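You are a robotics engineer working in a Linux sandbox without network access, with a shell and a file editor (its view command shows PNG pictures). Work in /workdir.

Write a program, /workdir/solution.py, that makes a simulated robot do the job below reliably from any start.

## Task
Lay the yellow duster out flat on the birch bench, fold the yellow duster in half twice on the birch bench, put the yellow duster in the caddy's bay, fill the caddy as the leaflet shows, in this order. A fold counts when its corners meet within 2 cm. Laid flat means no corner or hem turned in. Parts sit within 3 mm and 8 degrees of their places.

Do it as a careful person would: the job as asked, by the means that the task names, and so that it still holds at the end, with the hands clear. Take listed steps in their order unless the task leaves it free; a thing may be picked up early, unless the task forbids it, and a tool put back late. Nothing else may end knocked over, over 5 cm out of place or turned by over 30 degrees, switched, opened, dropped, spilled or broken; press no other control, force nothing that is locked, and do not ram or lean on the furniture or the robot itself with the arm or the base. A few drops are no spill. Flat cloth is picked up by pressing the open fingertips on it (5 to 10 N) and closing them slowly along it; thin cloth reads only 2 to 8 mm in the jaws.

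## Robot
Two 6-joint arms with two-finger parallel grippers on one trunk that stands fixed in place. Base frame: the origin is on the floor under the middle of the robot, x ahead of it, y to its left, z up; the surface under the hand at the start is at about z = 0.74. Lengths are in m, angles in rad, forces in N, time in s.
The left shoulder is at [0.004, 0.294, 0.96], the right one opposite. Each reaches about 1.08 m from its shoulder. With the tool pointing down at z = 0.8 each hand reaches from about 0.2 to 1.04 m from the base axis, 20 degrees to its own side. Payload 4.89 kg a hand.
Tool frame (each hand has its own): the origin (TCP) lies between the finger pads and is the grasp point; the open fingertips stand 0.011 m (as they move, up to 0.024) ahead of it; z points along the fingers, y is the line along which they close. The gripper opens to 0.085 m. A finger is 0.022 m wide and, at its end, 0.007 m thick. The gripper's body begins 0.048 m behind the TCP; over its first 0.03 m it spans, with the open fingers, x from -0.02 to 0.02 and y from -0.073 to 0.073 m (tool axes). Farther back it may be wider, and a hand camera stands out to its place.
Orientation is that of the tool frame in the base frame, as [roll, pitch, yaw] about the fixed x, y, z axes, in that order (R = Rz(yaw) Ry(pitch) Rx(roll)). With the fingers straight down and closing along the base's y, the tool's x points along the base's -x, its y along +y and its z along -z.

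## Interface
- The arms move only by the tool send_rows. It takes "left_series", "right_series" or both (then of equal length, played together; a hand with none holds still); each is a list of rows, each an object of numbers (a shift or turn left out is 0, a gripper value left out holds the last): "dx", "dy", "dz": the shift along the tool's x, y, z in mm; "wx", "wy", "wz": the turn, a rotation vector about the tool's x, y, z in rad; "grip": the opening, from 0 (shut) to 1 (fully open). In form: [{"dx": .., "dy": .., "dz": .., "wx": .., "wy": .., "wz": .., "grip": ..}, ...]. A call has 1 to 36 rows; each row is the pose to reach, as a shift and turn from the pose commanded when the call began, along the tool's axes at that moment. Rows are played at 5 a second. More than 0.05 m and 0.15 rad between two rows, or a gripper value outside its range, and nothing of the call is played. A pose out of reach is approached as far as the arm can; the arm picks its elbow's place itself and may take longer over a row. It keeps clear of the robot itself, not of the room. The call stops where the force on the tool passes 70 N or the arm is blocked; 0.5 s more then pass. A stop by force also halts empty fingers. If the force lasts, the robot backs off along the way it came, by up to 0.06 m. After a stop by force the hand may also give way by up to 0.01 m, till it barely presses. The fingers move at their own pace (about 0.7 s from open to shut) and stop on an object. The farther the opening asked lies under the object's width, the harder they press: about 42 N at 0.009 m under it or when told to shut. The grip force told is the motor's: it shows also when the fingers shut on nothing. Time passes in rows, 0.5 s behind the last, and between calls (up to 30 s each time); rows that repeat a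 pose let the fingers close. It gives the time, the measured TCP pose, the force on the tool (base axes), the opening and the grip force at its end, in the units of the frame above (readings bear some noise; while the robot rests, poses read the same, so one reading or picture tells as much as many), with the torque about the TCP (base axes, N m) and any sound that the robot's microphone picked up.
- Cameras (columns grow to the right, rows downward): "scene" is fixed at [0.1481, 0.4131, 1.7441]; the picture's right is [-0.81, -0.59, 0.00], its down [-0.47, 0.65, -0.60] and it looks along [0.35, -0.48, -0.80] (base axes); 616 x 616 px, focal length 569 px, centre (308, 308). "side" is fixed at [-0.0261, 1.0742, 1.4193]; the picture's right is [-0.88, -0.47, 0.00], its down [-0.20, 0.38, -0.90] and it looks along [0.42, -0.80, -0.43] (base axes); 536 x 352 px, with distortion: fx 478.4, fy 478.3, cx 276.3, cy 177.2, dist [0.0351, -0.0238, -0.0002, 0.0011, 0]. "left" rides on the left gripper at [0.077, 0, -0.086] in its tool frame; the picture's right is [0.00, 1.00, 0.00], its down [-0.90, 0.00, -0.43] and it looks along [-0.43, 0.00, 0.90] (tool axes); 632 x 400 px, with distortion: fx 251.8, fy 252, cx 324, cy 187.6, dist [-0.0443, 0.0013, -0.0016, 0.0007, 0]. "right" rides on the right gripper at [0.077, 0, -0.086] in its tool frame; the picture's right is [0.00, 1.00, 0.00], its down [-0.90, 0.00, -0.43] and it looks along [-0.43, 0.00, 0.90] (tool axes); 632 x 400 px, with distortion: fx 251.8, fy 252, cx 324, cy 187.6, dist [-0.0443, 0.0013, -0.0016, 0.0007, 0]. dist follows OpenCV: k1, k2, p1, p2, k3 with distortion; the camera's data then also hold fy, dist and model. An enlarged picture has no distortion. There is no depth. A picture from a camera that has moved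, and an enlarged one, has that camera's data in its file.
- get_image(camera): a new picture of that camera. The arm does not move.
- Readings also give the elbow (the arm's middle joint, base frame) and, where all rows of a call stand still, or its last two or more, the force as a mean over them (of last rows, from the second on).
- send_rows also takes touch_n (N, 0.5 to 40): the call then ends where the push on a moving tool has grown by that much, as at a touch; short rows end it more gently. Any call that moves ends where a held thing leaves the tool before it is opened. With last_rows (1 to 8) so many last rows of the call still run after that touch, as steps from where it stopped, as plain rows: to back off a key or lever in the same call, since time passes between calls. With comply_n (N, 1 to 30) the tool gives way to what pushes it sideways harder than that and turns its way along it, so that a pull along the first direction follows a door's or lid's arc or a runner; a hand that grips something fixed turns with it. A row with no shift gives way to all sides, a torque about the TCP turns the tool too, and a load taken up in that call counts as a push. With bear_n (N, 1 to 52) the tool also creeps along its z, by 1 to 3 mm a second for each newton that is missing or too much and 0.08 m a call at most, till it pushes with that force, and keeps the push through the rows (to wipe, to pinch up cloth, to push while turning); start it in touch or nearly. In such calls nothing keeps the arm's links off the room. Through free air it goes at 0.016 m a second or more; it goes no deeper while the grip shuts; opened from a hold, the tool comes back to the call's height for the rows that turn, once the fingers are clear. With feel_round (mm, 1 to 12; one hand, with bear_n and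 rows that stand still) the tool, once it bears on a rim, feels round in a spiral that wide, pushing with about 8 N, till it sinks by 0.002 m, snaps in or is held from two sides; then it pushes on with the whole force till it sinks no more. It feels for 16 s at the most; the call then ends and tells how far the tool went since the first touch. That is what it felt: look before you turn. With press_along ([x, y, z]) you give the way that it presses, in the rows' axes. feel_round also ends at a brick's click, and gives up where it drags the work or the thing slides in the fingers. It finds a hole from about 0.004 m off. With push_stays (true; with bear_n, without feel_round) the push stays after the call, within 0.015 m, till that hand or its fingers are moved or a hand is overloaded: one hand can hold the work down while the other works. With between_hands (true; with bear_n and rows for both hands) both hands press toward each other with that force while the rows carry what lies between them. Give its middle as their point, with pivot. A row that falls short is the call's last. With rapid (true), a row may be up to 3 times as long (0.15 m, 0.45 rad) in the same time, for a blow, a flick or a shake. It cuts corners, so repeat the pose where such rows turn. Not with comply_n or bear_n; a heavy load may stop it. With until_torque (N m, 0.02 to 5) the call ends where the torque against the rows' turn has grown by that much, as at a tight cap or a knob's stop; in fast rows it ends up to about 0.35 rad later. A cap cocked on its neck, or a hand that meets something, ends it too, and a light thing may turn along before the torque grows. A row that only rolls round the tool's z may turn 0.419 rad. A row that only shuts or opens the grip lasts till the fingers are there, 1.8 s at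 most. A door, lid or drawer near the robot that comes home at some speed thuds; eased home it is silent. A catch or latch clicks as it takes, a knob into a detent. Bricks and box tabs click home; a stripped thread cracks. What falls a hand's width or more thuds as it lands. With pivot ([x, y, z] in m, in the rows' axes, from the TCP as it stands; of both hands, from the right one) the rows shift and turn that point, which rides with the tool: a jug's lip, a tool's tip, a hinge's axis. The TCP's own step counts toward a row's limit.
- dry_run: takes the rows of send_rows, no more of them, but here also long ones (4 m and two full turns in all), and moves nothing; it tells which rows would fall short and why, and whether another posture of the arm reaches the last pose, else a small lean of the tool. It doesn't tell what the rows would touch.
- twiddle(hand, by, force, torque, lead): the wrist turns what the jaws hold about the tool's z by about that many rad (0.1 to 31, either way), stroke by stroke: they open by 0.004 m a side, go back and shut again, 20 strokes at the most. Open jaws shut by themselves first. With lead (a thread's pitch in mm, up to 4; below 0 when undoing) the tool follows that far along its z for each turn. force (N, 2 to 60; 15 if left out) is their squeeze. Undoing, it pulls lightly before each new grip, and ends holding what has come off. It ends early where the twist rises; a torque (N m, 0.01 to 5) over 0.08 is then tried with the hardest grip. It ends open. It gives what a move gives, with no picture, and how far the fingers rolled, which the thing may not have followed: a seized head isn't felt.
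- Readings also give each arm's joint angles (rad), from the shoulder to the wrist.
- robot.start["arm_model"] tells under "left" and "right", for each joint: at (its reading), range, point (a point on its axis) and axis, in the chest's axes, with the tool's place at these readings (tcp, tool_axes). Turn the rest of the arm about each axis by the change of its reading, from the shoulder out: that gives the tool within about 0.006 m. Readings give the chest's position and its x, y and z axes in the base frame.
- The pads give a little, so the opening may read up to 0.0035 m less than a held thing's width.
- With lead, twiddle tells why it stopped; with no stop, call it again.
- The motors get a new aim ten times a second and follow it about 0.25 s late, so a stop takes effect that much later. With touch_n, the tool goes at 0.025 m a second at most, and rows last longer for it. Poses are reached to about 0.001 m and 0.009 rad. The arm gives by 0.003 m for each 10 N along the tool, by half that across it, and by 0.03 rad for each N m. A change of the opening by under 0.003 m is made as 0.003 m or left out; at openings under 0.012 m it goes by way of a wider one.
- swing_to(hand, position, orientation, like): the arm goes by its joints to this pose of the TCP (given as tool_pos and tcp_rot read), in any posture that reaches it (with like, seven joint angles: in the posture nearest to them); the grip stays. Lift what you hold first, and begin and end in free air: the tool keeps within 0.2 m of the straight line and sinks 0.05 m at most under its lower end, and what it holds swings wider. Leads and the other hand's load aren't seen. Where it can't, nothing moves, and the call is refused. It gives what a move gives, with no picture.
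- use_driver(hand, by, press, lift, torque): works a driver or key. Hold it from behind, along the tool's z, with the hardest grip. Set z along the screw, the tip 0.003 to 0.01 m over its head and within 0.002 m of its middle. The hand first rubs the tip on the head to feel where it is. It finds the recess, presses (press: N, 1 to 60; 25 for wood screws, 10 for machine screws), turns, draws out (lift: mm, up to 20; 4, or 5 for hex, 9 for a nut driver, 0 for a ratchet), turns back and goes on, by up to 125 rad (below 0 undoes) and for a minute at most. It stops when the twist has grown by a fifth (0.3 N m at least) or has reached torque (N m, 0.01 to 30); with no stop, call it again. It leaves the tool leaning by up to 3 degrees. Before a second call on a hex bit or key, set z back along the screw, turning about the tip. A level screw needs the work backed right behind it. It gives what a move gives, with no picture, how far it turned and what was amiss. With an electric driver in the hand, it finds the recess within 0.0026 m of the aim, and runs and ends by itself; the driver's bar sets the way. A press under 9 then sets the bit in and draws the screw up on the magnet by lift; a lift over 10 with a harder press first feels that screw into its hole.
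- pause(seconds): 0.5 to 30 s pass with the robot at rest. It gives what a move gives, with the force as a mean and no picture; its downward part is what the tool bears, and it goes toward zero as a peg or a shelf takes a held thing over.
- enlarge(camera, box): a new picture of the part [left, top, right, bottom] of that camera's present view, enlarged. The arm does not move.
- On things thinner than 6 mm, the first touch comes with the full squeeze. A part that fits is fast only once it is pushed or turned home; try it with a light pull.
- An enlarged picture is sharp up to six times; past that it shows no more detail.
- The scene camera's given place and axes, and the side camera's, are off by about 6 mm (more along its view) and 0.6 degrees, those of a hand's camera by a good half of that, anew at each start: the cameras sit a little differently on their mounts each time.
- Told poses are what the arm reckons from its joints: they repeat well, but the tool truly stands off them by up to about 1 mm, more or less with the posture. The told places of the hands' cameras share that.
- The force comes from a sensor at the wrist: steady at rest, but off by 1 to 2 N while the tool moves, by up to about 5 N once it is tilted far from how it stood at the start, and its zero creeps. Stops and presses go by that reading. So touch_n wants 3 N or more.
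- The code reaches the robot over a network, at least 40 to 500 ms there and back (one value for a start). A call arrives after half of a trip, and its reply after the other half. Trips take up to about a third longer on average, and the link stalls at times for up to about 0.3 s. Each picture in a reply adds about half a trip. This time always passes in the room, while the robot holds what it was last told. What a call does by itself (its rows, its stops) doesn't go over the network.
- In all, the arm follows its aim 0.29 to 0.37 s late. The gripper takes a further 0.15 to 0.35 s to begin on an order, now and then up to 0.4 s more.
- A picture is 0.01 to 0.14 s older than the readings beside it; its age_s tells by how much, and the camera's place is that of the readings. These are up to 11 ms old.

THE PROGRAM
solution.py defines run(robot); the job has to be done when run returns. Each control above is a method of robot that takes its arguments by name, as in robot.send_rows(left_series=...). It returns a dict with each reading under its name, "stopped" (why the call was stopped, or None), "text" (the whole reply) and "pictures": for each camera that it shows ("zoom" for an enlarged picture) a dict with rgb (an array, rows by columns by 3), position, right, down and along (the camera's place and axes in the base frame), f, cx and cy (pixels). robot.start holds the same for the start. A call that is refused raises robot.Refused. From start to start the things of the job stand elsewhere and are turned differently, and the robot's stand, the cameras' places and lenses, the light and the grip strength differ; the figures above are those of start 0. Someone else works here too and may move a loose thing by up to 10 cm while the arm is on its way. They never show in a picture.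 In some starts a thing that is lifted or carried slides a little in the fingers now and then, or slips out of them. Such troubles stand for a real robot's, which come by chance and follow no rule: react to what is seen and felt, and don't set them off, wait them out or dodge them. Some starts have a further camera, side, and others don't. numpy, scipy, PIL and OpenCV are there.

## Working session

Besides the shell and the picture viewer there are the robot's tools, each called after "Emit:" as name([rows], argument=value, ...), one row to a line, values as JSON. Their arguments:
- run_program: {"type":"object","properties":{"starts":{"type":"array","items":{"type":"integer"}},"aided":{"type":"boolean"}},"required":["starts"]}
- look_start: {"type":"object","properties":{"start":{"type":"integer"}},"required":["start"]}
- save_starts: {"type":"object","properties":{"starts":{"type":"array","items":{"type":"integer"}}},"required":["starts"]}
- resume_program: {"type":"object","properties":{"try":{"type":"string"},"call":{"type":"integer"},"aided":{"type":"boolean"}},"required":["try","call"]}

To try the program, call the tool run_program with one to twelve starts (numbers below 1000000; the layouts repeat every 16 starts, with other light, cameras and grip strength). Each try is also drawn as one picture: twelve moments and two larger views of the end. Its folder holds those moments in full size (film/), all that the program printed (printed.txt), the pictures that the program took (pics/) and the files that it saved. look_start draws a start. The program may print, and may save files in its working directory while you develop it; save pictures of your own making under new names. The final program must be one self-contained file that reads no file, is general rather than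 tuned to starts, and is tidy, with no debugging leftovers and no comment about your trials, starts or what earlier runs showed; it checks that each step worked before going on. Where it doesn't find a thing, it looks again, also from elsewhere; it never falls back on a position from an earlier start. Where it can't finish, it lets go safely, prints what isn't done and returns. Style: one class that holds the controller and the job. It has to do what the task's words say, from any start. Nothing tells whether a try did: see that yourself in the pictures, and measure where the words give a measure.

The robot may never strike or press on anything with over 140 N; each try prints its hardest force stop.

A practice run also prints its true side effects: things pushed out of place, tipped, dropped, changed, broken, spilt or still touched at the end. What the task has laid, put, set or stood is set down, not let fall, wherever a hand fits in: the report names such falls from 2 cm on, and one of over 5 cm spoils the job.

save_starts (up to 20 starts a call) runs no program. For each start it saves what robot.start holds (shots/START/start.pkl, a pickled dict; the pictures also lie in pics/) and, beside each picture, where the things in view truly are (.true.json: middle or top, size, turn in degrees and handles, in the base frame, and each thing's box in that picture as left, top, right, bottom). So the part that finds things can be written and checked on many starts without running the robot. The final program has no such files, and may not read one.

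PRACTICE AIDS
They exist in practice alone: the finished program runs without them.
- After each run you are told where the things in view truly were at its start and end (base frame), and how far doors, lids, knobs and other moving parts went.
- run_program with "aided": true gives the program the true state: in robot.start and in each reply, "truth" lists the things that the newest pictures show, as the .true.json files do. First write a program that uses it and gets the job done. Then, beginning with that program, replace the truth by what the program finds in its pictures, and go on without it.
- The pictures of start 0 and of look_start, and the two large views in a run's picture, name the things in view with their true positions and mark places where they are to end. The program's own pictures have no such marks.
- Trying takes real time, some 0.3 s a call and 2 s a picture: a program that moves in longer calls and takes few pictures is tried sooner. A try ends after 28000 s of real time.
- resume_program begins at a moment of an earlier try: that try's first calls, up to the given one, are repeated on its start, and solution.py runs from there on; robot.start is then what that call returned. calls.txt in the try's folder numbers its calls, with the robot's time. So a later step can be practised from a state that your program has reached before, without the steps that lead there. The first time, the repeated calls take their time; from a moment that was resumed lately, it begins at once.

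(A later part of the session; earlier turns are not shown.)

Emit:
run_program(starts=[124,125,126,127,128,129,130,131,132,133,134,135], aided=true)

```text
start 124: the program ran to its end; ended at 1159 s after 455 calls; force stops 0; side effects: none; picture: runs/050_start124/film.png
truly, at the start (base frame, m): yellow duster middle [0.584, 0.229, 0.755], its own corners [[0.583, 0.206, 0.754], [0.502, 0.213, 0.741], [0.584, 0.167, 0.746], [0.725, 0.217, 0.741]], 27% lying open; birch bench top [0.785, 0.02, 0.74], turned 90.0 degrees; caddy's bay top [0.632, 0.006, 0.747], turned -86.0 degrees; finishing caddy middle [0.565, 0.001, 0.754], turned -86.0 degrees; pine stain bottle middle [0.52, -0.235, 0.783], turned -125.0 degrees; cherry stain bottle middle [0.611, -0.417, 0.783], turned -132.0 degrees; mahogany stain bottle middle [0.404, -0.246, 0.752], turned -87.0 degrees; walnut stain bottle middle [0.547, -0.318, 0.783], turned -106.0 degrees; ebony stain bottle middle [0.707, -0.391, 0.783], turned -41.0 degrees; clear wax jar middle [0.457, -0.322, 0.772], turned -129.0 degrees; dark wax jar middle [0.633, -0.228, 0.772], turned 153.0 degrees; gilt cream jar middle [0.629, -0.332, 0.772], turned -144.0 degrees; stubby wax brush middle [0.679, -0.285, 0.81], turned -87.0 degrees; stubby wax brush middle [0.682, -0.349, 0.81], turned -87.0 degrees; stain board middle [0.576, -0.322, 0.756], turned -87.0 degrees; caddy leaflet middle [0.928, -0.005, 0.873], turned -85.0 degrees
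truly, at the end (base frame, m): yellow duster middle [0.55, 0.23, 0.741], its own corners [[0.694, 0.1, 0.742], [0.423, 0.089, 0.745], [0.409, 0.361, 0.743], [0.675, 0.364, 0.741]], 97% lying open; birch bench top [0.785, 0.02, 0.74], turned 90.0 degrees; caddy's bay top [0.637, -0.063, 0.747], turned -85.0 degrees; finishing caddy middle [0.57, -0.069, 0.754], turned -85.0 degrees; pine stain bottle middle [0.509, 0.002, 0.78], turned -30.0 degrees; cherry stain bottle middle [0.512, -0.036, 0.78], turned -22.0 degrees; mahogany stain bottle middle [0.516, -0.074, 0.78], turned -120.0 degrees; walnut stain bottle middle [0.52, -0.111, 0.78], turned -11.0 degrees; ebony stain bottle middle [0.523, -0.15, 0.78], turned 99.0 degrees; clear wax jar middle [0.445, -0.031, 0.769], turned -33.0 degrees; dark wax jar middle [0.449, -0.08, 0.769], turned -97.0 degrees; gilt cream jar middle [0.453, -0.127, 0.769], turned -50.0 degrees; stubby wax brush middle [0.456, -0.166, 0.807], turned 8.0 degrees; stubby wax brush middle [0.441, 0.007, 0.807], turned 53.0 degrees; stain board middle [0.576, -0.322, 0.756], turned -87.0 degrees
Not done: the duster isn't in the bay.

start 125: the program ran to its end; ended at 631 s after 265 calls; force stops 0; side effects: none; picture: runs/050_start125/film.png
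truly, at the start (base frame, m): yellow duster middle [0.498, 0.248, 0.759], its own corners [[0.512, 0.235, 0.741], [0.418, 0.231, 0.741], [0.429, 0.172, 0.748], [0.63, 0.217, 0.741]], 31% lying open; birch bench top [0.735, 0.02, 0.74], turned 90.0 degrees; caddy's bay top [0.571, 0.089, 0.747], turned -35.0 degrees; finishing caddy middle [0.532, 0.035, 0.754], turned -35.0 degrees; pine stain bottle middle [0.349, -0.236, 0.752], turned -91.0 degrees; cherry stain bottle middle [0.456, -0.35, 0.783], turned -90.0 degrees; mahogany stain bottle middle [0.493, -0.315, 0.783], turned 179.0 degrees; walnut stain bottle middle [0.408, -0.319, 0.783], turned -178.0 degrees; ebony stain bottle middle [0.456, -0.227, 0.783], turned 2.0 degrees; clear wax jar middle [0.394, -0.378, 0.772], turned -23.0 degrees; dark wax jar middle [0.52, -0.369, 0.772], turned -146.0 degrees; gilt cream jar middle [0.649, -0.392, 0.772], turned 92.0 degrees; stubby wax brush middle [0.63, -0.288, 0.81], turned -90.0 degrees; stubby wax brush middle [0.63, -0.352, 0.81], turned -90.0 degrees; stain board middle [0.525, -0.32, 0.756], turned -90.0 degrees; caddy leaflet middle [0.858, 0.037, 0.873], turned -91.0 degrees
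truly, at the end (base frame, m): yellow duster middle [0.429, 0.649, 0.738], its own corners [[0.366, 0.586, 0.745], [0.362, 0.589, 0.743], [0.367, 0.585, 0.743], [0.362, 0.595, 0.75]], 23% lying open; birch bench top [0.735, 0.02, 0.74], turned 90.0 degrees; caddy's bay top [0.581, 0.116, 0.747], turned -19.0 degrees; finishing caddy middle [0.559, 0.053, 0.754], turned -19.0 degrees; pine stain bottle middle [0.349, -0.236, 0.752], turned -91.0 degrees; cherry stain bottle middle [0.456, -0.35, 0.783], turned -90.0 degrees; mahogany stain bottle middle [0.493, -0.315, 0.783], turned 179.0 degrees; walnut stain bottle middle [0.408, -0.319, 0.783], turned -178.0 degrees; ebony stain bottle middle [0.456, -0.227, 0.783], turned 2.0 degrees; clear wax jar middle [0.394, -0.378, 0.772], turned -23.0 degrees; dark wax jar middle [0.52, -0.369, 0.772], turned -146.0 degrees; gilt cream jar middle [0.649, -0.392, 0.772], turned 92.0 degrees; stubby wax brush middle [0.63, -0.288, 0.81], turned -90.0 degrees; stubby wax brush middle [0.63, -0.352, 0.81], turned -90.0 degrees; stain board middle [0.525, -0.32, 0.756], turned -90.0 degrees
Not done: the duster isn't laid flat; the duster isn't folded; the duster isn't folded a second time; the duster isn't in the bay; the pine stain bottle isn't in its socket; the cherry stain bottle isn't in its socket; the mahogany stain bottle isn't in its socket; the walnut stain bottle isn't in its socket; the ebony stain bottle isn't in its socket; the clear wax jar isn't in its socket; the dark wax jar isn't in its socket; the gilt cream jar isn't in its socket; the first brush isn't in its socket; the second brush isn't in its socket.

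start 126: the program ran to its end; ended at 1125 s after 507 calls; force stops 0; side effects: none; picture: runs/050_start126/film.png
truly, at the start (base frame, m): yellow duster middle [0.65, 0.231, 0.756], its own corners [[0.653, 0.195, 0.749], [0.565, 0.22, 0.741], [0.632, 0.141, 0.751], [0.796, 0.227, 0.741]], 29% lying open; birch bench top [0.785, 0.02, 0.74], turned 90.0 degrees; caddy's bay top [0.667, -0.062, 0.747], turned -90.0 degrees; finishing caddy middle [0.6, -0.062, 0.754], turned -90.0 degrees; pine stain bottle middle [0.609, -0.249, 0.783], turned -172.0 degrees; cherry stain bottle middle [0.563, -0.245, 0.783], turned 16.0 degrees; mahogany stain bottle middle [0.445, -0.238, 0.783], turned 47.0 degrees; walnut stain bottle middle [0.449, -0.4, 0.783], turned -153.0 degrees; ebony stain bottle middle [0.653, -0.403, 0.783], turned -72.0 degrees; clear wax jar middle [0.554, -0.467, 0.759], turned -180.0 degrees; dark wax jar middle [0.447, -0.296, 0.772], turned -40.0 degrees; gilt cream jar middle [0.762, -0.36, 0.759], turned 141.0 degrees; stubby wax brush middle [0.68, -0.288, 0.81], turned -90.0 degrees; stubby wax brush middle [0.68, -0.352, 0.81], turned -90.0 degrees; caddy leaflet middle [0.93, -0.043, 0.873], turned -95.0 degrees; stain board middle [0.575, -0.32, 0.756], turned -90.0 degrees
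truly, at the end (base frame, m): yellow duster middle [0.475, 0.574, 0.74], its own corners [[0.413, 0.694, 0.711], [0.417, 0.707, 0.724], [0.409, 0.436, 0.746], [0.405, 0.441, 0.741]], 49% lying open; birch bench top [0.785, 0.02, 0.74], turned 90.0 degrees; caddy's bay top [0.667, -0.062, 0.747], turned -90.0 degrees; finishing caddy middle [0.6, -0.062, 0.754], turned -90.0 degrees; pine stain bottle middle [0.544, 0.014, 0.78], turned -83.0 degrees; cherry stain bottle middle [0.545, -0.024, 0.78], turned 106.0 degrees; mahogany stain bottle middle [0.544, -0.062, 0.78], turned 78.0 degrees; walnut stain bottle middle [0.545, -0.1, 0.78], turned -49.0 degrees; ebony stain bottle middle [0.545, -0.138, 0.78], turned -27.0 degrees; clear wax jar middle [0.477, -0.014, 0.769], turned -79.0 degrees; dark wax jar middle [0.477, -0.062, 0.769], turned 51.0 degrees; gilt cream jar middle [0.477, -0.111, 0.769], turned -76.0 degrees; stubby wax brush middle [0.478, -0.15, 0.807], turned 0.0 degrees; stubby wax brush middle [0.477, 0.024, 0.807], turned 60.0 degrees; stain board middle [0.575, -0.32, 0.756], turned -90.0 degrees
Not done: the duster isn't in the bay.

start 127: the program ran to its end; ended at 674 s after 255 calls; force stops 0; side effects: none; picture: runs/050_start127/film.png
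truly, at the start (base frame, m): yellow duster middle [0.599, 0.35, 0.756], its own corners [[0.588, 0.309, 0.741], [0.511, 0.343, 0.741], [0.551, 0.268, 0.773], [0.739, 0.335, 0.741]], 29% lying open; birch bench top [0.735, 0.07, 0.74], turned 90.0 degrees; caddy's bay top [0.602, 0.043, 0.747], turned -99.0 degrees; finishing caddy middle [0.536, 0.053, 0.754], turned -99.0 degrees; pine stain bottle middle [0.648, -0.205, 0.783], turned -121.0 degrees; cherry stain bottle middle [0.427, -0.345, 0.783], turned 84.0 degrees; mahogany stain bottle middle [0.4, -0.224, 0.783], turned 73.0 degrees; walnut stain bottle middle [0.562, -0.301, 0.783], turned -120.0 degrees; ebony stain bottle middle [0.548, -0.364, 0.783], turned -178.0 degrees; clear wax jar middle [0.39, -0.279, 0.772], turned -5.0 degrees; dark wax jar middle [0.555, -0.193, 0.772], turned 19.0 degrees; gilt cream jar middle [0.481, -0.271, 0.772], turned -93.0 degrees; stubby wax brush middle [0.622, -0.245, 0.81], turned -93.0 degrees; stubby wax brush middle [0.619, -0.309, 0.81], turned -93.0 degrees; stain board middle [0.516, -0.272, 0.756], turned -93.0 degrees; caddy leaflet middle [0.857, 0.058, 0.873], turned -98.0 degrees
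truly, at the end (base frame, m): yellow duster middle [0.602, 0.06, 0.752], its own corners [[0.529, -0.001, 0.753], [0.527, 0.012, 0.751], [0.531, 0.012, 0.748], [0.536, 0.004, 0.748]], 26% lying open; birch bench top [0.735, 0.07, 0.74], turned 90.0 degrees; caddy's bay top [0.602, 0.043, 0.747], turned -99.0 degrees; finishing caddy middle [0.536, 0.053, 0.754], turned -99.0 degrees; pine stain bottle middle [0.648, -0.205, 0.783], turned -121.0 degrees; cherry stain bottle middle [0.427, -0.345, 0.783], turned 84.0 degrees; mahogany stain bottle middle [0.4, -0.224, 0.783], turned 73.0 degrees; walnut stain bottle middle [0.562, -0.301, 0.783], turned -120.0 degrees; ebony stain bottle middle [0.548, -0.364, 0.783], turned -178.0 degrees; clear wax jar middle [0.39, -0.279, 0.772], turned -5.0 degrees; dark wax jar middle [0.555, -0.193, 0.772], turned 19.0 degrees; gilt cream jar middle [0.481, -0.271, 0.772], turned -93.0 degrees; stubby wax brush middle [0.622, -0.245, 0.81], turned -93.0 degrees; stubby wax brush middle [0.619, -0.309, 0.81], turned -93.0 degrees; stain board middle [0.516, -0.272, 0.756], turned -93.0 degrees
Not done: the pine stain bottle isn't in its socket; the cherry stain bottle isn't in its socket; the mahogany stain bottle isn't in its socket; the walnut stain bottle isn't in its socket; the ebony stain bottle isn't in its socket; the clear wax jar isn't in its socket; the dark wax jar isn't in its socket; the gilt cream jar isn't in its socket; the first brush isn't in its socket; the second brush isn't in its socket.

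start 128: the program ran to its end; ended at 603 s after 213 calls; force stops 0; side effects: none; picture: runs/050_start128/film.png
truly, at the start (base frame, m): yellow duster middle [0.462, 0.335, 0.758], its own corners [[0.462, 0.3, 0.741], [0.361, 0.349, 0.751], [0.391, 0.268, 0.77], [0.593, 0.308, 0.741]], 29% lying open; birch bench top [0.685, 0.07, 0.74], turned 90.0 degrees; caddy's bay top [0.522, 0.105, 0.747], turned -40.0 degrees; finishing caddy middle [0.479, 0.053, 0.754], turned -40.0 degrees; pine stain bottle middle [0.529, -0.273, 0.783], turned -105.0 degrees; cherry stain bottle middle [0.432, -0.406, 0.752], turned 2.0 degrees; mahogany stain bottle middle [0.37, -0.171, 0.783], turned -170.0 degrees; walnut stain bottle middle [0.302, -0.306, 0.752], turned -90.0 degrees; ebony stain bottle middle [0.435, -0.335, 0.783], turned 110.0 degrees; clear wax jar middle [0.374, -0.246, 0.772], turned -3.0 degrees; dark wax jar middle [0.51, -0.205, 0.772], turned -90.0 degrees; gilt cream jar middle [0.44, -0.27, 0.772], turned -90.0 degrees; stubby wax brush middle [0.58, -0.238, 0.81], turned -90.0 degrees; stubby wax brush middle [0.58, -0.302, 0.81], turned -90.0 degrees; caddy leaflet middle [0.799, 0.128, 0.873], turned -97.0 degrees; stain board middle [0.475, -0.27, 0.756], turned -90.0 degrees
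truly, at the end (base frame, m): yellow duster middle [0.378, 0.618, 0.741], its own corners [[0.316, 0.479, 0.741], [0.317, 0.478, 0.741], [0.311, 0.745, 0.725], [0.313, 0.751, 0.731]], 51% lying open; birch bench top [0.685, 0.07, 0.74], turned 90.0 degrees; caddy's bay top [0.522, 0.105, 0.747], turned -40.0 degrees; finishing caddy middle [0.479, 0.053, 0.754], turned -40.0 degrees; pine stain bottle middle [0.529, -0.273, 0.783], turned -105.0 degrees; cherry stain bottle middle [0.432, -0.406, 0.752], turned 2.0 degrees; mahogany stain bottle middle [0.37, -0.171, 0.783], turned -170.0 degrees; walnut stain bottle middle [0.302, -0.306, 0.752], turned -90.0 degrees; ebony stain bottle middle [0.435, -0.335, 0.783], turned 110.0 degrees; clear wax jar middle [0.374, -0.246, 0.772], turned -3.0 degrees; dark wax jar middle [0.51, -0.205, 0.772], turned -90.0 degrees; gilt cream jar middle [0.44, -0.27, 0.772], turned -90.0 degrees; stubby wax brush middle [0.58, -0.238, 0.81], turned -90.0 degrees; stubby wax brush middle [0.58, -0.302, 0.81], turned -90.0 degrees; stain board middle [0.475, -0.27, 0.756], turned -90.0 degrees; teal t-shirt middle [0.653, 0.595, 0.774], its own corners (two of the hem, then the upper outer ends) [[0.722, 0.595, 0.742], [0.666, 0.595, 0.741], [0.625, 0.689, 0.741], [0.712, 0.513, 0.745]], the middle of its top edge [0.562, 0.601, 0.741], 21% lying open
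Not done: the duster isn't laid flat; the duster isn't folded; the duster isn't folded a second time; the duster isn't in the bay; the pine stain bottle isn't in its socket; the cherry stain bottle isn't in its socket; the mahogany stain bottle isn't in its socket; the walnut stain bottle isn't in its socket; the ebony stain bottle isn't in its socket; the clear wax jar isn't in its socket; the dark wax jar isn't in its socket; the gilt cream jar isn't in its socket; the first brush isn't in its socket; the second brush isn't in its socket.

start 129: the program ran to its end; ended at 614 s after 232 calls; force stops 0; side effects: none; picture: runs/050_start129/film.png
truly, at the start (base frame, m): yellow duster middle [0.619, 0.317, 0.757], its own corners [[0.61, 0.28, 0.741], [0.542, 0.321, 0.741], [0.64, 0.234, 0.753], [0.755, 0.308, 0.741]], 28% lying open; birch bench top [0.785, 0.07, 0.74], turned 90.0 degrees; caddy's bay top [0.663, -0.04, 0.747], turned -93.0 degrees; finishing caddy middle [0.596, -0.036, 0.754], turned -93.0 degrees; pine stain bottle middle [0.391, -0.202, 0.752], turned -85.0 degrees; cherry stain bottle middle [0.599, -0.264, 0.783], turned -97.0 degrees; mahogany stain bottle middle [0.449, -0.282, 0.783], turned 129.0 degrees; walnut stain bottle middle [0.746, -0.178, 0.752], turned -89.0 degrees; ebony stain bottle middle [0.479, -0.238, 0.783], turned -180.0 degrees; clear wax jar middle [0.476, -0.42, 0.759], turned -3.0 degrees; dark wax jar middle [0.569, -0.336, 0.772], turned 140.0 degrees; gilt cream jar middle [0.648, -0.364, 0.772], turned 82.0 degrees; stubby wax brush middle [0.68, -0.238, 0.81], turned -90.0 degrees; stubby wax brush middle [0.68, -0.302, 0.81], turned -90.0 degrees; stain board middle [0.575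, -0.27, 0.756], turned -90.0 degrees; caddy leaflet middle [0.906, 0.075, 0.873], turned -86.0 degrees
truly, at the end (base frame, m): yellow duster middle [0.474, 0.617, 0.741], its own corners [[0.411, 0.751, 0.733], [0.407, 0.486, 0.741], [0.408, 0.482, 0.741], [0.412, 0.75, 0.727]], 49% lying open; birch bench top [0.785, 0.07, 0.74], turned 90.0 degrees; caddy's bay top [0.663, -0.04, 0.747], turned -93.0 degrees; finishing caddy middle [0.596, -0.036, 0.754], turned -93.0 degrees; pine stain bottle middle [0.391, -0.202, 0.752], turned -85.0 degrees; cherry stain bottle middle [0.599, -0.264, 0.783], turned -97.0 degrees; mahogany stain bottle middle [0.449, -0.282, 0.783], turned 129.0 degrees; walnut stain bottle middle [0.746, -0.178, 0.752], turned -89.0 degrees; ebony stain bottle middle [0.479, -0.238, 0.783], turned -180.0 degrees; clear wax jar middle [0.476, -0.42, 0.759], turned -3.0 degrees; dark wax jar middle [0.569, -0.336, 0.772], turned 140.0 degrees; gilt cream jar middle [0.648, -0.364, 0.772], turned 82.0 degrees; stubby wax brush middle [0.68, -0.238, 0.81], turned -90.0 degrees; stubby wax brush middle [0.68, -0.302, 0.81], turned -90.0 degrees; stain board middle [0.575, -0.27, 0.756], turned -90.0 degrees
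Not done: the duster isn't laid flat; the duster isn't folded; the duster isn't folded a second time; the duster isn't in the bay; the pine stain bottle isn't in its socket; the cherry stain bottle isn't in its socket; the mahogany stain bottle isn't in its socket; the walnut stain bottle isn't in its socket; the ebony stain bottle isn't in its socket; the clear wax jar isn't in its socket; the dark wax jar isn't in its socket; the gilt cream jar isn't in its socket; the first brush isn't in its socket; the second brush isn't in its socket.

start 130: the program ran to its end; ended at 1154 s after 529 calls; force stops 0; side effects: none; picture: runs/050_start130/film.png
truly, at the start (base frame, m): yellow duster middle [0.564, 0.318, 0.753], its own corners [[0.543, 0.283, 0.741], [0.468, 0.325, 0.741], [0.623, 0.28, 0.764], [0.702, 0.315, 0.741]], 28% lying open; birch bench top [0.685, 0.07, 0.74], turned 90.0 degrees; caddy's bay top [0.538, 0.026, 0.747], turned -83.0 degrees; finishing caddy middle [0.471, 0.018, 0.754], turned -83.0 degrees; pine stain bottle middle [0.307, -0.283, 0.752], turned 90.0 degrees; cherry stain bottle middle [0.645, -0.187, 0.752], turned 89.0 degrees; mahogany stain bottle middle [0.5, -0.176, 0.783], turned -108.0 degrees; walnut stain bottle middle [0.643, -0.343, 0.752], turned 88.0 degrees; ebony stain bottle middle [0.427, -0.267, 0.783], turned 143.0 degrees; clear wax jar middle [0.353, -0.224, 0.772], turned -81.0 degrees; dark wax jar middle [0.485, -0.339, 0.772], turned -111.0 degrees; gilt cream jar middle [0.513, -0.24, 0.772], turned -21.0 degrees; stubby wax brush middle [0.58, -0.238, 0.81], turned -90.0 degrees; stubby wax brush middle [0.58, -0.302, 0.81], turned -90.0 degrees; caddy leaflet middle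 [0.812, 0.062, 0.873], turned -85.0 degrees; stain board middle [0.475, -0.27, 0.756], turned -90.0 degrees
truly, at the end (base frame, m): yellow duster middle [0.376, 0.699, 0.737], its own corners [[0.313, 0.635, 0.741], [0.312, 0.638, 0.741], [0.307, 0.643, 0.747], [0.311, 0.638, 0.742]], 22% lying open; birch bench top [0.685, 0.07, 0.74], turned 90.0 degrees; caddy's bay top [0.538, 0.026, 0.747], turned -83.0 degrees; finishing caddy middle [0.471, 0.018, 0.754], turned -83.0 degrees; pine stain bottle middle [0.408, 0.088, 0.78], turned 41.0 degrees; cherry stain bottle middle [0.412, 0.049, 0.78], turned -170.0 degrees; mahogany stain bottle middle [0.416, 0.011, 0.78], turned 19.0 degrees; walnut stain bottle middle [0.422, -0.026, 0.78], turned 176.0 degrees; ebony stain bottle middle [0.426, -0.064, 0.78], turned -120.0 degrees; clear wax jar middle [0.344, 0.051, 0.769], turned 1.0 degrees; dark wax jar middle [0.35, 0.003, 0.769], turned -13.0 degrees; gilt cream jar middle [0.356, -0.044, 0.769], turned 76.0 degrees; stubby wax brush middle [0.36, -0.083, 0.807], turned 7.0 degrees; stubby wax brush middle [0.34, 0.09, 0.807], turned 52.0 degrees; stain board middle [0.475, -0.27, 0.756], turned -90.0 degrees; teal t-shirt middle [0.653, 0.595, 0.774], its own corners (two of the hem, then the upper outer ends) [[0.722, 0.595, 0.742], [0.666, 0.595, 0.741], [0.625, 0.689, 0.741], [0.712, 0.513, 0.745]], the middle of its top edge [0.562, 0.601, 0.741], 21% lying open
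Stopped: the duster isn't to be seen.
The duster lies folded in the bay and the caddy is filled.

start 131: the program ran to its end; ended at 645 s after 261 calls; force stops 0; side effects: none; picture: runs/050_start131/film.png
truly, at the start (base frame, m): yellow duster middle [0.637, 0.338, 0.758], its own corners [[0.622, 0.298, 0.741], [0.554, 0.331, 0.741], [0.678, 0.313, 0.776], [0.766, 0.309, 0.741]], 25% lying open; birch bench top [0.785, 0.07, 0.74], turned 90.0 degrees; caddy's bay top [0.643, -0.033, 0.747], turned -92.0 degrees; finishing caddy middle [0.576, -0.031, 0.754], turned -92.0 degrees; pine stain bottle middle [0.556, -0.332, 0.783], turned -113.0 degrees; cherry stain bottle middle [0.585, -0.413, 0.752], turned 0.0 degrees; mahogany stain bottle middle [0.475, -0.228, 0.783], turned 139.0 degrees; walnut stain bottle middle [0.524, -0.416, 0.752], turned -7.0 degrees; ebony stain bottle middle [0.407, -0.277, 0.752], turned -90.0 degrees; clear wax jar middle [0.406, -0.405, 0.759], turned -25.0 degrees; dark wax jar middle [0.748, -0.401, 0.759], turned -132.0 degrees; gilt cream jar middle [0.54, -0.27, 0.772], turned -90.0 degrees; stubby wax brush middle [0.68, -0.238, 0.81], turned -90.0 degrees; stubby wax brush middle [0.68, -0.302, 0.81], turned -90.0 degrees; stain board middle [0.575, -0.27, 0.756], turned -90.0 degrees; caddy leaflet middle [0.911, -0.036, 0.873], turned -97.0 degrees
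truly, at the end (base frame, m): yellow duster middle [0.552, 0.255, 0.742], its own corners [[0.413, 0.389, 0.744], [0.423, 0.116, 0.741], [0.694, 0.124, 0.743], [0.672, 0.384, 0.74]], 97% lying open; birch bench top [0.785, 0.07, 0.74], turned 90.0 degrees; caddy's bay top [0.643, -0.033, 0.747], turned -92.0 degrees; finishing caddy middle [0.576, -0.031, 0.754], turned -92.0 degrees; pine stain bottle middle [0.556, -0.332, 0.783], turned -113.0 degrees; cherry stain bottle middle [0.585, -0.413, 0.752], turned 0.0 degrees; mahogany stain bottle middle [0.475, -0.228, 0.783], turned 139.0 degrees; walnut stain bottle middle [0.524, -0.416, 0.752], turned -7.0 degrees; ebony stain bottle middle [0.407, -0.277, 0.752], turned -90.0 degrees; clear wax jar middle [0.406, -0.405, 0.759], turned -25.0 degrees; dark wax jar middle [0.748, -0.401, 0.759], turned -132.0 degrees; gilt cream jar middle [0.54, -0.27, 0.772], turned -90.0 degrees; stubby wax brush middle [0.68, -0.238, 0.81], turned -90.0 degrees; stubby wax brush middle [0.68, -0.302, 0.81], turned -90.0 degrees; stain board middle [0.575, -0.27, 0.756], turned -90.0 degrees
Not done: the duster isn't folded; the duster isn't folded a second time; the duster isn't in the bay; the pine stain bottle isn't in its socket; the cherry stain bottle isn't in its socket; the mahogany stain bottle isn't in its socket; the walnut stain bottle isn't in its socket; the ebony stain bottle isn't in its socket; the clear wax jar isn't in its socket; the dark wax jar isn't in its socket; the gilt cream jar isn't in its socket; the first brush isn't in its socket; the second brush isn't in its socket.

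start 132: the program ran to its end; ended at 1508 s after 2758 calls; force stops 0; side effects: none; picture: runs/050_start132/film.png
truly, at the start (base frame, m): yellow duster middle [0.628, 0.272, 0.755], its own corners [[0.626, 0.248, 0.741], [0.516, 0.257, 0.743], [0.605, 0.319, 0.77], [0.721, 0.241, 0.741]], 23% lying open; birch bench top [0.785, 0.02, 0.74], turned 90.0 degrees; caddy's bay top [0.65, 0.024, 0.747], turned -85.0 degrees; finishing caddy middle [0.583, 0.018, 0.754], turned -85.0 degrees; pine stain bottle middle [0.497, -0.31, 0.783], turned -16.0 degrees; cherry stain bottle middle [0.541, -0.235, 0.783], turned 113.0 degrees; mahogany stain bottle middle [0.59, -0.37, 0.783], turned 111.0 degrees; walnut stain bottle middle [0.632, -0.239, 0.783], turned -135.0 degrees; ebony stain bottle middle [0.699, -0.226, 0.783], turned 118.0 degrees; clear wax jar middle [0.496, -0.376, 0.772], turned -92.0 degrees; dark wax jar middle [0.632, -0.315, 0.772], turned -17.0 degrees; gilt cream jar middle [0.563, -0.314, 0.772], turned -92.0 degrees; stubby wax brush middle [0.704, -0.287, 0.81], turned -92.0 degrees; stubby wax brush middle [0.702, -0.351, 0.81], turned -92.0 degrees; stain board middle [0.598, -0.315, 0.756], turned -92.0 degrees; caddy leaflet middle [0.907, -0.069, 0.873], turned -90.0 degrees
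truly, at the end (base frame, m): yellow duster middle [0.555, 0.328, 0.744], its own corners [[0.711, 0.28, 0.742], [0.447, 0.24, 0.741], [0.404, 0.275, 0.741], [0.58, 0.341, 0.741]], 49% lying open; birch bench top [0.785, 0.02, 0.74], turned 90.0 degrees; caddy's bay top [0.65, 0.024, 0.747], turned -85.0 degrees; finishing caddy middle [0.583, 0.018, 0.754], turned -85.0 degrees; pine stain bottle middle [0.497, -0.31, 0.783], turned -16.0 degrees; cherry stain bottle middle [0.541, -0.235, 0.783], turned 113.0 degrees; mahogany stain bottle middle [0.59, -0.37, 0.783], turned 111.0 degrees; walnut stain bottle middle [0.632, -0.239, 0.783], turned -135.0 degrees; ebony stain bottle middle [0.699, -0.226, 0.783], turned 118.0 degrees; clear wax jar middle [0.496, -0.376, 0.772], turned -92.0 degrees; dark wax jar middle [0.632, -0.315, 0.772], turned -17.0 degrees; gilt cream jar middle [0.563, -0.314, 0.772], turned -92.0 degrees; stubby wax brush middle [0.704, -0.287, 0.81], turned -92.0 degrees; stubby wax brush middle [0.702, -0.351, 0.81], turned -92.0 degrees; stain board middle [0.598, -0.315, 0.756], turned -92.0 degrees
Not done: the duster isn't laid flat; the duster isn't folded; the duster isn't folded a second time; the duster isn't in the bay; the pine stain bottle isn't in its socket; the cherry stain bottle isn't in its socket; the mahogany stain bottle isn't in its socket; the walnut stain bottle isn't in its socket; the ebony stain bottle isn't in its socket; the clear wax jar isn't in its socket; the dark wax jar isn't in its socket; the gilt cream jar isn't in its socket; the first brush isn't in its socket; the second brush isn't in its socket.

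start 133: the program ran to its end; ended at 593 s after 234 calls; force stops 0; side effects: none; picture: runs/050_start133/film.png
truly, at the start (base frame, m): yellow duster middle [0.561, 0.275, 0.756], its own corners [[0.574, 0.267, 0.741], [0.474, 0.256, 0.76], [0.479, 0.232, 0.757], [0.703, 0.279, 0.741]], 29% lying open; birch bench top [0.785, 0.07, 0.74], turned 90.0 degrees; caddy's bay top [0.665, 0.028, 0.747], turned -90.0 degrees; finishing caddy middle [0.598, 0.027, 0.754], turned -90.0 degrees; pine stain bottle middle [0.637, -0.41, 0.752], turned 6.0 degrees; cherry stain bottle middle [0.571, -0.368, 0.783], turned 6.0 degrees; mahogany stain bottle middle [0.395, -0.197, 0.752], turned -89.0 degrees; walnut stain bottle middle [0.631, -0.223, 0.783], turned 59.0 degrees; ebony stain bottle middle [0.568, -0.218, 0.783], turned 80.0 degrees; clear wax jar middle [0.394, -0.274, 0.759], turned -89.0 degrees; dark wax jar middle [0.762, -0.186, 0.759], turned 88.0 degrees; gilt cream jar middle [0.45, -0.343, 0.772], turned -163.0 degrees; stubby wax brush middle [0.68, -0.238, 0.81], turned -90.0 degrees; stubby wax brush middle [0.68, -0.302, 0.81], turned -90.0 degrees; caddy leaflet middle [0.924, 0.025, 0.873], turned -89.0 degrees; stain board middle [0.575, -0.27, 0.756], turned -90.0 degrees
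truly, at the end (base frame, m): yellow duster middle [0.56, 0.323, 0.742], its own corners [[0.643, 0.461, 0.741], [0.701, 0.202, 0.742], [0.432, 0.217, 0.741], [0.425, 0.45, 0.741]], 85% lying open; birch bench top [0.785, 0.07, 0.74], turned 90.0 degrees; caddy's bay top [0.665, 0.028, 0.747], turned -90.0 degrees; finishing caddy middle [0.598, 0.027, 0.754], turned -90.0 degrees; pine stain bottle middle [0.637, -0.41, 0.752], turned 6.0 degrees; cherry stain bottle middle [0.571, -0.368, 0.783], turned 6.0 degrees; mahogany stain bottle middle [0.395, -0.197, 0.752], turned -89.0 degrees; walnut stain bottle middle [0.631, -0.223, 0.783], turned 59.0 degrees; ebony stain bottle middle [0.568, -0.218, 0.783], turned 80.0 degrees; clear wax jar middle [0.394, -0.274, 0.759], turned -89.0 degrees; dark wax jar middle [0.762, -0.186, 0.759], turned 88.0 degrees; gilt cream jar middle [0.45, -0.343, 0.772], turned -163.0 degrees; stubby wax brush middle [0.68, -0.238, 0.81], turned -90.0 degrees; stubby wax brush middle [0.68, -0.302, 0.81], turned -90.0 degrees; stain board middle [0.575, -0.27, 0.756], turned -90.0 degrees
Not done: the duster isn't laid flat; the duster isn't folded; the duster isn't folded a second time; the duster isn't in the bay; the pine stain bottle isn't in its socket; the cherry stain bottle isn't in its socket; the mahogany stain bottle isn't in its socket; the walnut stain bottle isn't in its socket; the ebony stain bottle isn't in its socket; the clear wax jar isn't in its socket; the dark wax jar isn't in its socket; the gilt cream jar isn't in its socket; the first brush isn't in its socket; the second brush isn't in its socket.

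start 134: the program ran to its end; ended at 600 s after 230 calls; force stops 0; side effects: none; picture: runs/050_start134/film.png
truly, at the start (base frame, m): yellow duster middle [0.546, 0.308, 0.755], its own corners [[0.557, 0.287, 0.741], [0.465, 0.302, 0.77], [0.462, 0.249, 0.755], [0.666, 0.28, 0.741]], 31% lying open; birch bench top [0.685, 0.07, 0.74], turned 90.0 degrees; caddy's bay top [0.553, 0.011, 0.747], turned -99.0 degrees; finishing caddy middle [0.487, 0.022, 0.754], turned -99.0 degrees; pine stain bottle middle [0.443, -0.336, 0.783], turned -147.0 degrees; cherry stain bottle middle [0.532, -0.347, 0.783], turned 83.0 degrees; mahogany stain bottle middle [0.301, -0.175, 0.752], turned -97.0 degrees; walnut stain bottle middle [0.347, -0.28, 0.783], turned -76.0 degrees; ebony stain bottle middle [0.435, -0.182, 0.783], turned -122.0 degrees; clear wax jar middle [0.343, -0.344, 0.772], turned 28.0 degrees; dark wax jar middle [0.506, -0.255, 0.772], turned 28.0 degrees; gilt cream jar middle [0.42, -0.249, 0.772], turned 124.0 degrees; stubby wax brush middle [0.58, -0.238, 0.81], turned -90.0 degrees; stubby wax brush middle [0.58, -0.302, 0.81], turned -90.0 degrees; stain board middle [0.475, -0.27, 0.756], turned -90.0 degrees; caddy leaflet middle [0.816, 0.001, 0.873], turned -82.0 degrees
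truly, at the end (base frame, m): yellow duster middle [0.452, 0.335, 0.743], its own corners [[0.557, 0.265, 0.741], [0.571, 0.481, 0.741], [0.302, 0.455, 0.743], [0.343, 0.182, 0.741]], 88% lying open; birch bench top [0.685, 0.07, 0.74], turned 90.0 degrees; caddy's bay top [0.553, 0.011, 0.747], turned -99.0 degrees; finishing caddy middle [0.487, 0.022, 0.754], turned -99.0 degrees; pine stain bottle middle [0.443, -0.336, 0.783], turned -147.0 degrees; cherry stain bottle middle [0.532, -0.347, 0.783], turned 83.0 degrees; mahogany stain bottle middle [0.301, -0.175, 0.752], turned -97.0 degrees; walnut stain bottle middle [0.347, -0.28, 0.783], turned -76.0 degrees; ebony stain bottle middle [0.435, -0.182, 0.783], turned -122.0 degrees; clear wax jar middle [0.343, -0.344, 0.772], turned 28.0 degrees; dark wax jar middle [0.506, -0.255, 0.772], turned 28.0 degrees; gilt cream jar middle [0.42, -0.249, 0.772], turned 124.0 degrees; stubby wax brush middle [0.58, -0.238, 0.81], turned -90.0 degrees; stubby wax brush middle [0.58, -0.302, 0.81], turned -90.0 degrees; stain board middle [0.475, -0.27, 0.756], turned -90.0 degrees; teal t-shirt middle [0.653, 0.595, 0.774], its own corners (two of the hem, then the upper outer ends) [[0.722, 0.595, 0.742], [0.666, 0.595, 0.741], [0.625, 0.689, 0.741], [0.712, 0.513, 0.745]], the middle of its top edge [0.562, 0.601, 0.741], 21% lying open
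Not done: the duster isn't laid flat; the duster isn't folded; the duster isn't folded a second time; the duster isn't in the bay; the pine stain bottle isn't in its socket; the cherry stain bottle isn't in its socket; the mahogany stain bottle isn't in its socket; the walnut stain bottle isn't in its socket; the ebony stain bottle isn't in its socket; the clear wax jar isn't in its socket; the dark wax jar isn't in its socket; the gilt cream jar isn't in its socket; the first brush isn't in its socket; the second brush isn't in its socket.

start 135: the program ran to its end; ended at 1209 s after 496 calls; force stops 0; side effects: none; picture: runs/050_start135/film.png
truly, at the start (base frame, m): yellow duster middle [0.557, 0.267, 0.754], its own corners [[0.544, 0.231, 0.741], [0.465, 0.274, 0.741], [0.483, 0.222, 0.767], [0.705, 0.248, 0.741]], 32% lying open; birch bench top [0.735, 0.07, 0.74], turned 90.0 degrees; caddy's bay top [0.479, -0.004, 0.747], turned 86.0 degrees; finishing caddy middle [0.546, -0.008, 0.754], turned 86.0 degrees; pine stain bottle middle [0.636, -0.187, 0.783], turned 86.0 degrees; cherry stain bottle middle [0.554, -0.138, 0.765], turned -174.0 degrees; mahogany stain bottle middle [0.574, -0.237, 0.783], turned -46.0 degrees; walnut stain bottle middle [0.682, -0.415, 0.752], turned -1.0 degrees; ebony stain bottle middle [0.483, -0.297, 0.783], turned 103.0 degrees; clear wax jar middle [0.492, -0.196, 0.772], turned -109.0 degrees; dark wax jar middle [0.559, -0.344, 0.772], turned -10.0 degrees; gilt cream jar middle [0.347, -0.201, 0.759], turned 86.0 degrees; stubby wax brush middle [0.637, -0.239, 0.81], turned -92.0 degrees; stubby wax brush middle [0.635, -0.303, 0.81], turned -92.0 degrees; caddy leaflet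 middle [0.861, 0.074, 0.873], turned -86.0 degrees; stain board middle [0.531, -0.267, 0.756], turned -92.0 degrees
truly, at the end (base frame, m): yellow duster middle [0.498, 0.296, 0.742], its own corners [[0.612, 0.162, 0.741], [0.63, 0.419, 0.744], [0.36, 0.426, 0.741], [0.371, 0.202, 0.741]], 87% lying open; birch bench top [0.735, 0.07, 0.74], turned 90.0 degrees; caddy's bay top [0.479, -0.004, 0.747], turned 86.0 degrees; finishing caddy middle [0.546, -0.008, 0.754], turned 86.0 degrees; pine stain bottle middle [0.596, -0.088, 0.78], turned -112.0 degrees; cherry stain bottle middle [0.598, -0.05, 0.78], turned -83.0 degrees; mahogany stain bottle middle [0.601, -0.012, 0.78], turned 40.0 degrees; walnut stain bottle middle [0.603, 0.025, 0.78], turned -98.0 degrees; ebony stain bottle middle [0.605, 0.064, 0.78], turned -171.0 degrees; clear wax jar middle [0.665, -0.064, 0.769], turned -38.0 degrees; dark wax jar middle [0.668, -0.016, 0.769], turned 75.0 degrees; gilt cream jar middle [0.671, 0.032, 0.769], turned -82.0 degrees; stubby wax brush middle [0.673, 0.07, 0.807], turned -6.0 degrees; stubby wax brush middle [0.662, -0.103, 0.807], turned 54.0 degrees; stain board middle [0.531, -0.267, 0.756], turned -92.0 degrees
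Not done: the duster isn't in the bay.
```

```bash
cd /workdir/dev; python3 sm.py 050 L 2>&1 | cut -c1-260 | head -150
```

```text
Traceback (most recent call last):
  File "/workdir/dev/sm.py", line 2, in <module>
    n=int(sys.argv[1]); L=int(sys.argv[2]) if len(sys.argv)>2 else 60
                          ~~~^^^^^^^^^^^^^
ValueError: invalid literal for int() with base 10: 'L'
```

```bash
cd /workdir/dev; cat sm.py; python3 sm.py 050 2>&1 | cut -c1-400 | head -150
```

```text
import sys,glob,re
n=int(sys.argv[1]); L=int(sys.argv[2]) if len(sys.argv)>2 else 60
for d in sorted(glob.glob('/workdir/runs/%03d_*'%n),key=lambda d:int(d.split('start')[1])):
    out=[d.split('/')[-1][9:]]
    for l in open(d+'/log.txt'):
        if 'DRY' in l or 'would fall short' in l:
            if 'DRY' in l: out.append('dry')
        elif 'VARIANT' in l: out.append(l.split('VARIANT')[1].strip().split(',peek')[0]+':')
        elif 'SHAPE' in l:
            m=re.search(r'it(\d+) stage (\d) area ([\d.]+).*gap (\d+) skew (\S+).*open ([\d.]+) half (\d+) quarter (\d+) top (\d+)',l)
            if not m: out.append('?'); continue
            a=float(m[3]); s='#%s:%s'%(m[1],m[6][1:] if m[6][0]=='0' else m[6])
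            if a>.92: s+='[%s g%s k%s]'%(m[3][1:],m[4],m[5])
            if int(m[7])<45: s+='[h%s q%s t%s g%s]'%(m[7],m[8],m[9],m[4]) if int(m[8])<200 else '[h%s g%s]'%(m[7],m[4])
            out.append(s+('/S'+m[2] if m[2]!='0' else ''))
        elif '] plan' in l: out.append(l.split()[-1])
        elif '] tug' in l: out.append('t' if l.split()[-1]!='0' else 't0')
        elif 'pinched' in l:
            w=[float(x)*1000 for x in re.findall(r'-?\d\.\d+',l.split('pinched')[1])]; k=len(w)//2
            if min(w[k:])<1.2 or max(w[k:])>5.5: out.append('(%s)'%','.join('%.0f'%x for x in w))
        elif '  !' in l: out.append('!'+re.sub(r".*\['",'',l).strip()[:L].replace('stopped in row','row').replace('the held thing left the tool','LOST'))
        elif 'TROUBLE' in l: out.append('TR:'+l.split('TROUBLE')[1].strip()[:L])
        elif 'DRY' in l: out.append('dry')
        elif 'Error' in l or 'RESULT' in l: out.append(l.strip()[:120])
    res=[]
    for o in out:
        if res and res[-1][0]==o: res[-1][1]+=1
        else: res.append([o,1])
    print(' '.join(o if k==1 else '%s*%d'%(o,k) for o,k in res)); print()
124 ins=27,wipe=1: #0:.27 E #1:.45 X #2:.76 E #3:.82 E #4:.79 E #5:.72 E #6:.97[.964 g14 k-20] t*2 #7:.97[.976 g10 k-12] [199 566] RESULT 0 ? [455 1159] RESULT ["the duster isn't in the bay"]

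125 ins=42,wipe=0: #0:.31 E (9,6,9,2) (9,9) (8,9) #1:.64 E #2:.82 E #3:.92 E #4:.93[.924 g14 k-40] E #5:.98[.972 g6 k-2]/S1 t*2 #6:.98[.982 g3 k-1]/S1 F #7:.49[h6 g11]/S2 s #8:.51[h7 g10]/S2 G #9:.25[h12 q12 t22 g5]/S3 s #10:.24[h12 q13 t22 g6]/S3 s #11:.23[h11 q13 t23 g7] [263 624] RESULT 0 [265 631] RESULT ["the duster isn't laid flat", "the duster isn't folded", "the duster isn't folded a secon

126 ins=35,wipe=1: #0:.29 E #1:.69 X #2:.73 X #3:.81 E #4:.79 E #5:.98[.979 g5 k5]/S1 t*2 #6:.99[.984 g3 k3]/S1 F #7:.52[h9 g4]/S2 s #8:.50[h20 g5]/S2 s #9:.49[h19 g6] [225 547] RESULT 0 TR:the hand missed a part ? [507 1125] RESULT ["the duster isn't in the bay"]

127 ins=35,wipe=1: #0:.29 E (2,0,2,0) #1:.73 X #2:.74 E #3:.82 E #4:.94[.959 g10 k-4] t*2 #5:.98[.980 g6 k-1]/S1 F !right hand out of reach, approached as far as the arm can: r #6:.50[h3 g7]/S2 s #7:.50[h10 g8]/S2 G #8:.26[h10 q13 t20 g7]/S3 s #9:.25[h10 q14 t15 g7]/S3 B (6,6) #10:.26[h10 q14 t30 g6]/S4 [253 666] RESULT 4 [255 673] RESULT ["the pine stain bottle isn't in its socket", "the cherry s

128 ins=35,wipe=0: #0:.29 E #1:.38 E #2:.64 E #3:.83 E #4:.88 E #5:.98[.981 g6 k-5]/S1 t*2 #6:.98[.975 g5 k1]/S1 F #7:.51[h4 g6]/S2 s #8:.51[h9 g11] [211 595] RESULT 0 [213 603] RESULT ["the duster isn't laid flat", "the duster isn't folded", "the duster isn't folded a second time", "the

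129 ins=50,wipe=0: #0:.28 E (2,10,2,10) #1:.64 E #2:.83 E (0,6,0,2) #3:.84 E #4:.94[.935 g22 k-5] E (2,11,2,10) #5:.97[.976 g16 k-8] t*2 #6:.98[.983 g5 k1]/S1 F #7:.51[h5 g5]/S2 s #8:.49[h6 g7] [230 606] RESULT 0 [232 614] RESULT ["the duster isn't laid flat", "the duster isn't folded", "the duster isn't folded a second time", "the

130 ins=35,wipe=0: #0:.28 X #1:.62 X #2:.85 E #3:.81 dry E #4:.98[.980 g5 k-2]/S1 !row 3 (left hand): LOST;  t*2 #5:.97[.974 g3 k-6]/S1 F #6:.52[h21 g2]/S2 s #7:.50[h17 g2]/S2 G #8:.25[h5 q7 t11 g5]/S3 s #9:.25[h5 q6 t10 g4]/S3 s #10:.25[h7 q9 t13 g4]/S3 s #11:.24[h8 q11 t14 g5]/S3 s #12:.22[h8 q12 t15 g6] [263 580] RESULT 0 !the right forearm leant on something, up to 52 N', 'hardest  !the right 

131 ins=27,wipe=1: #0:.25 E #1:.54 E (11,2,9,2) #2:.65 E #3:.91 E #4:.91 E !row 5 (right hand): LOST; (2,0,2,0) #5:.92 E #6:.89 E #7:.91 E #8:.97[.966 g8 k-6]/S1 t*2 #9:.97[.975 g8 k-10]/S1 [259 638] RESULT 1 [261 645] RESULT ["the duster isn't folded", "the duster isn't folded a second time", "the duster isn't in the bay", "th

132 ins=42,wipe=0: #0:.23 E #1:.71 X #2:.81 E #3:.84 E (9,4,8,2) #4:.97[.969 g6 k3]/S1 t*2 #5:.98[.979 g3 k-0]/S1 F #6:.51[h4 g5]/S2 s #7:.49[h9 g3] dry*2527 E (7,0,2,0) #8:.49 [2756 1500] RESULT 0 [2758 1508] RESULT ["the duster isn't laid flat", "the duster isn't folded", "the duster isn't folded a second time", "t

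133 ins=50,wipe=0: #0:.29 E (10,5,10,2) #1:.59 E #2:.58 X #3:.80 E #4:.73 E #5:.90 E #6:.84 E #7:.89 E #8:.85 [232 586] RESULT 0 [234 593] RESULT ["the duster isn't laid flat", "the duster isn't folded", "the duster isn't folded a second time", "the

134 ins=42,wipe=0: #0:.31 E (10,2,10,2) #1:.94[.941 g33 k-36] E #2:.89 E #3:.90 E #4:.93[.928 g6 k-1] t*2 #5:.94[.934 g3 k-5] E #6:.91 E #7:.84 E #8:.88 [228 593] RESULT 0 [230 600] RESULT ["the duster isn't laid flat", "the duster isn't folded", "the duster isn't folded a second time", "the

135 ins=42,wipe=0: #0:.32 E (10,2,10,2) #1:.81 E #2:.90 E #3:.85 E #4:.79 E #5:.81 E #6:.75 E #7:.87 [208 546] RESULT 0 ? [496 1209] RESULT ["the duster isn't in the bay"]
```

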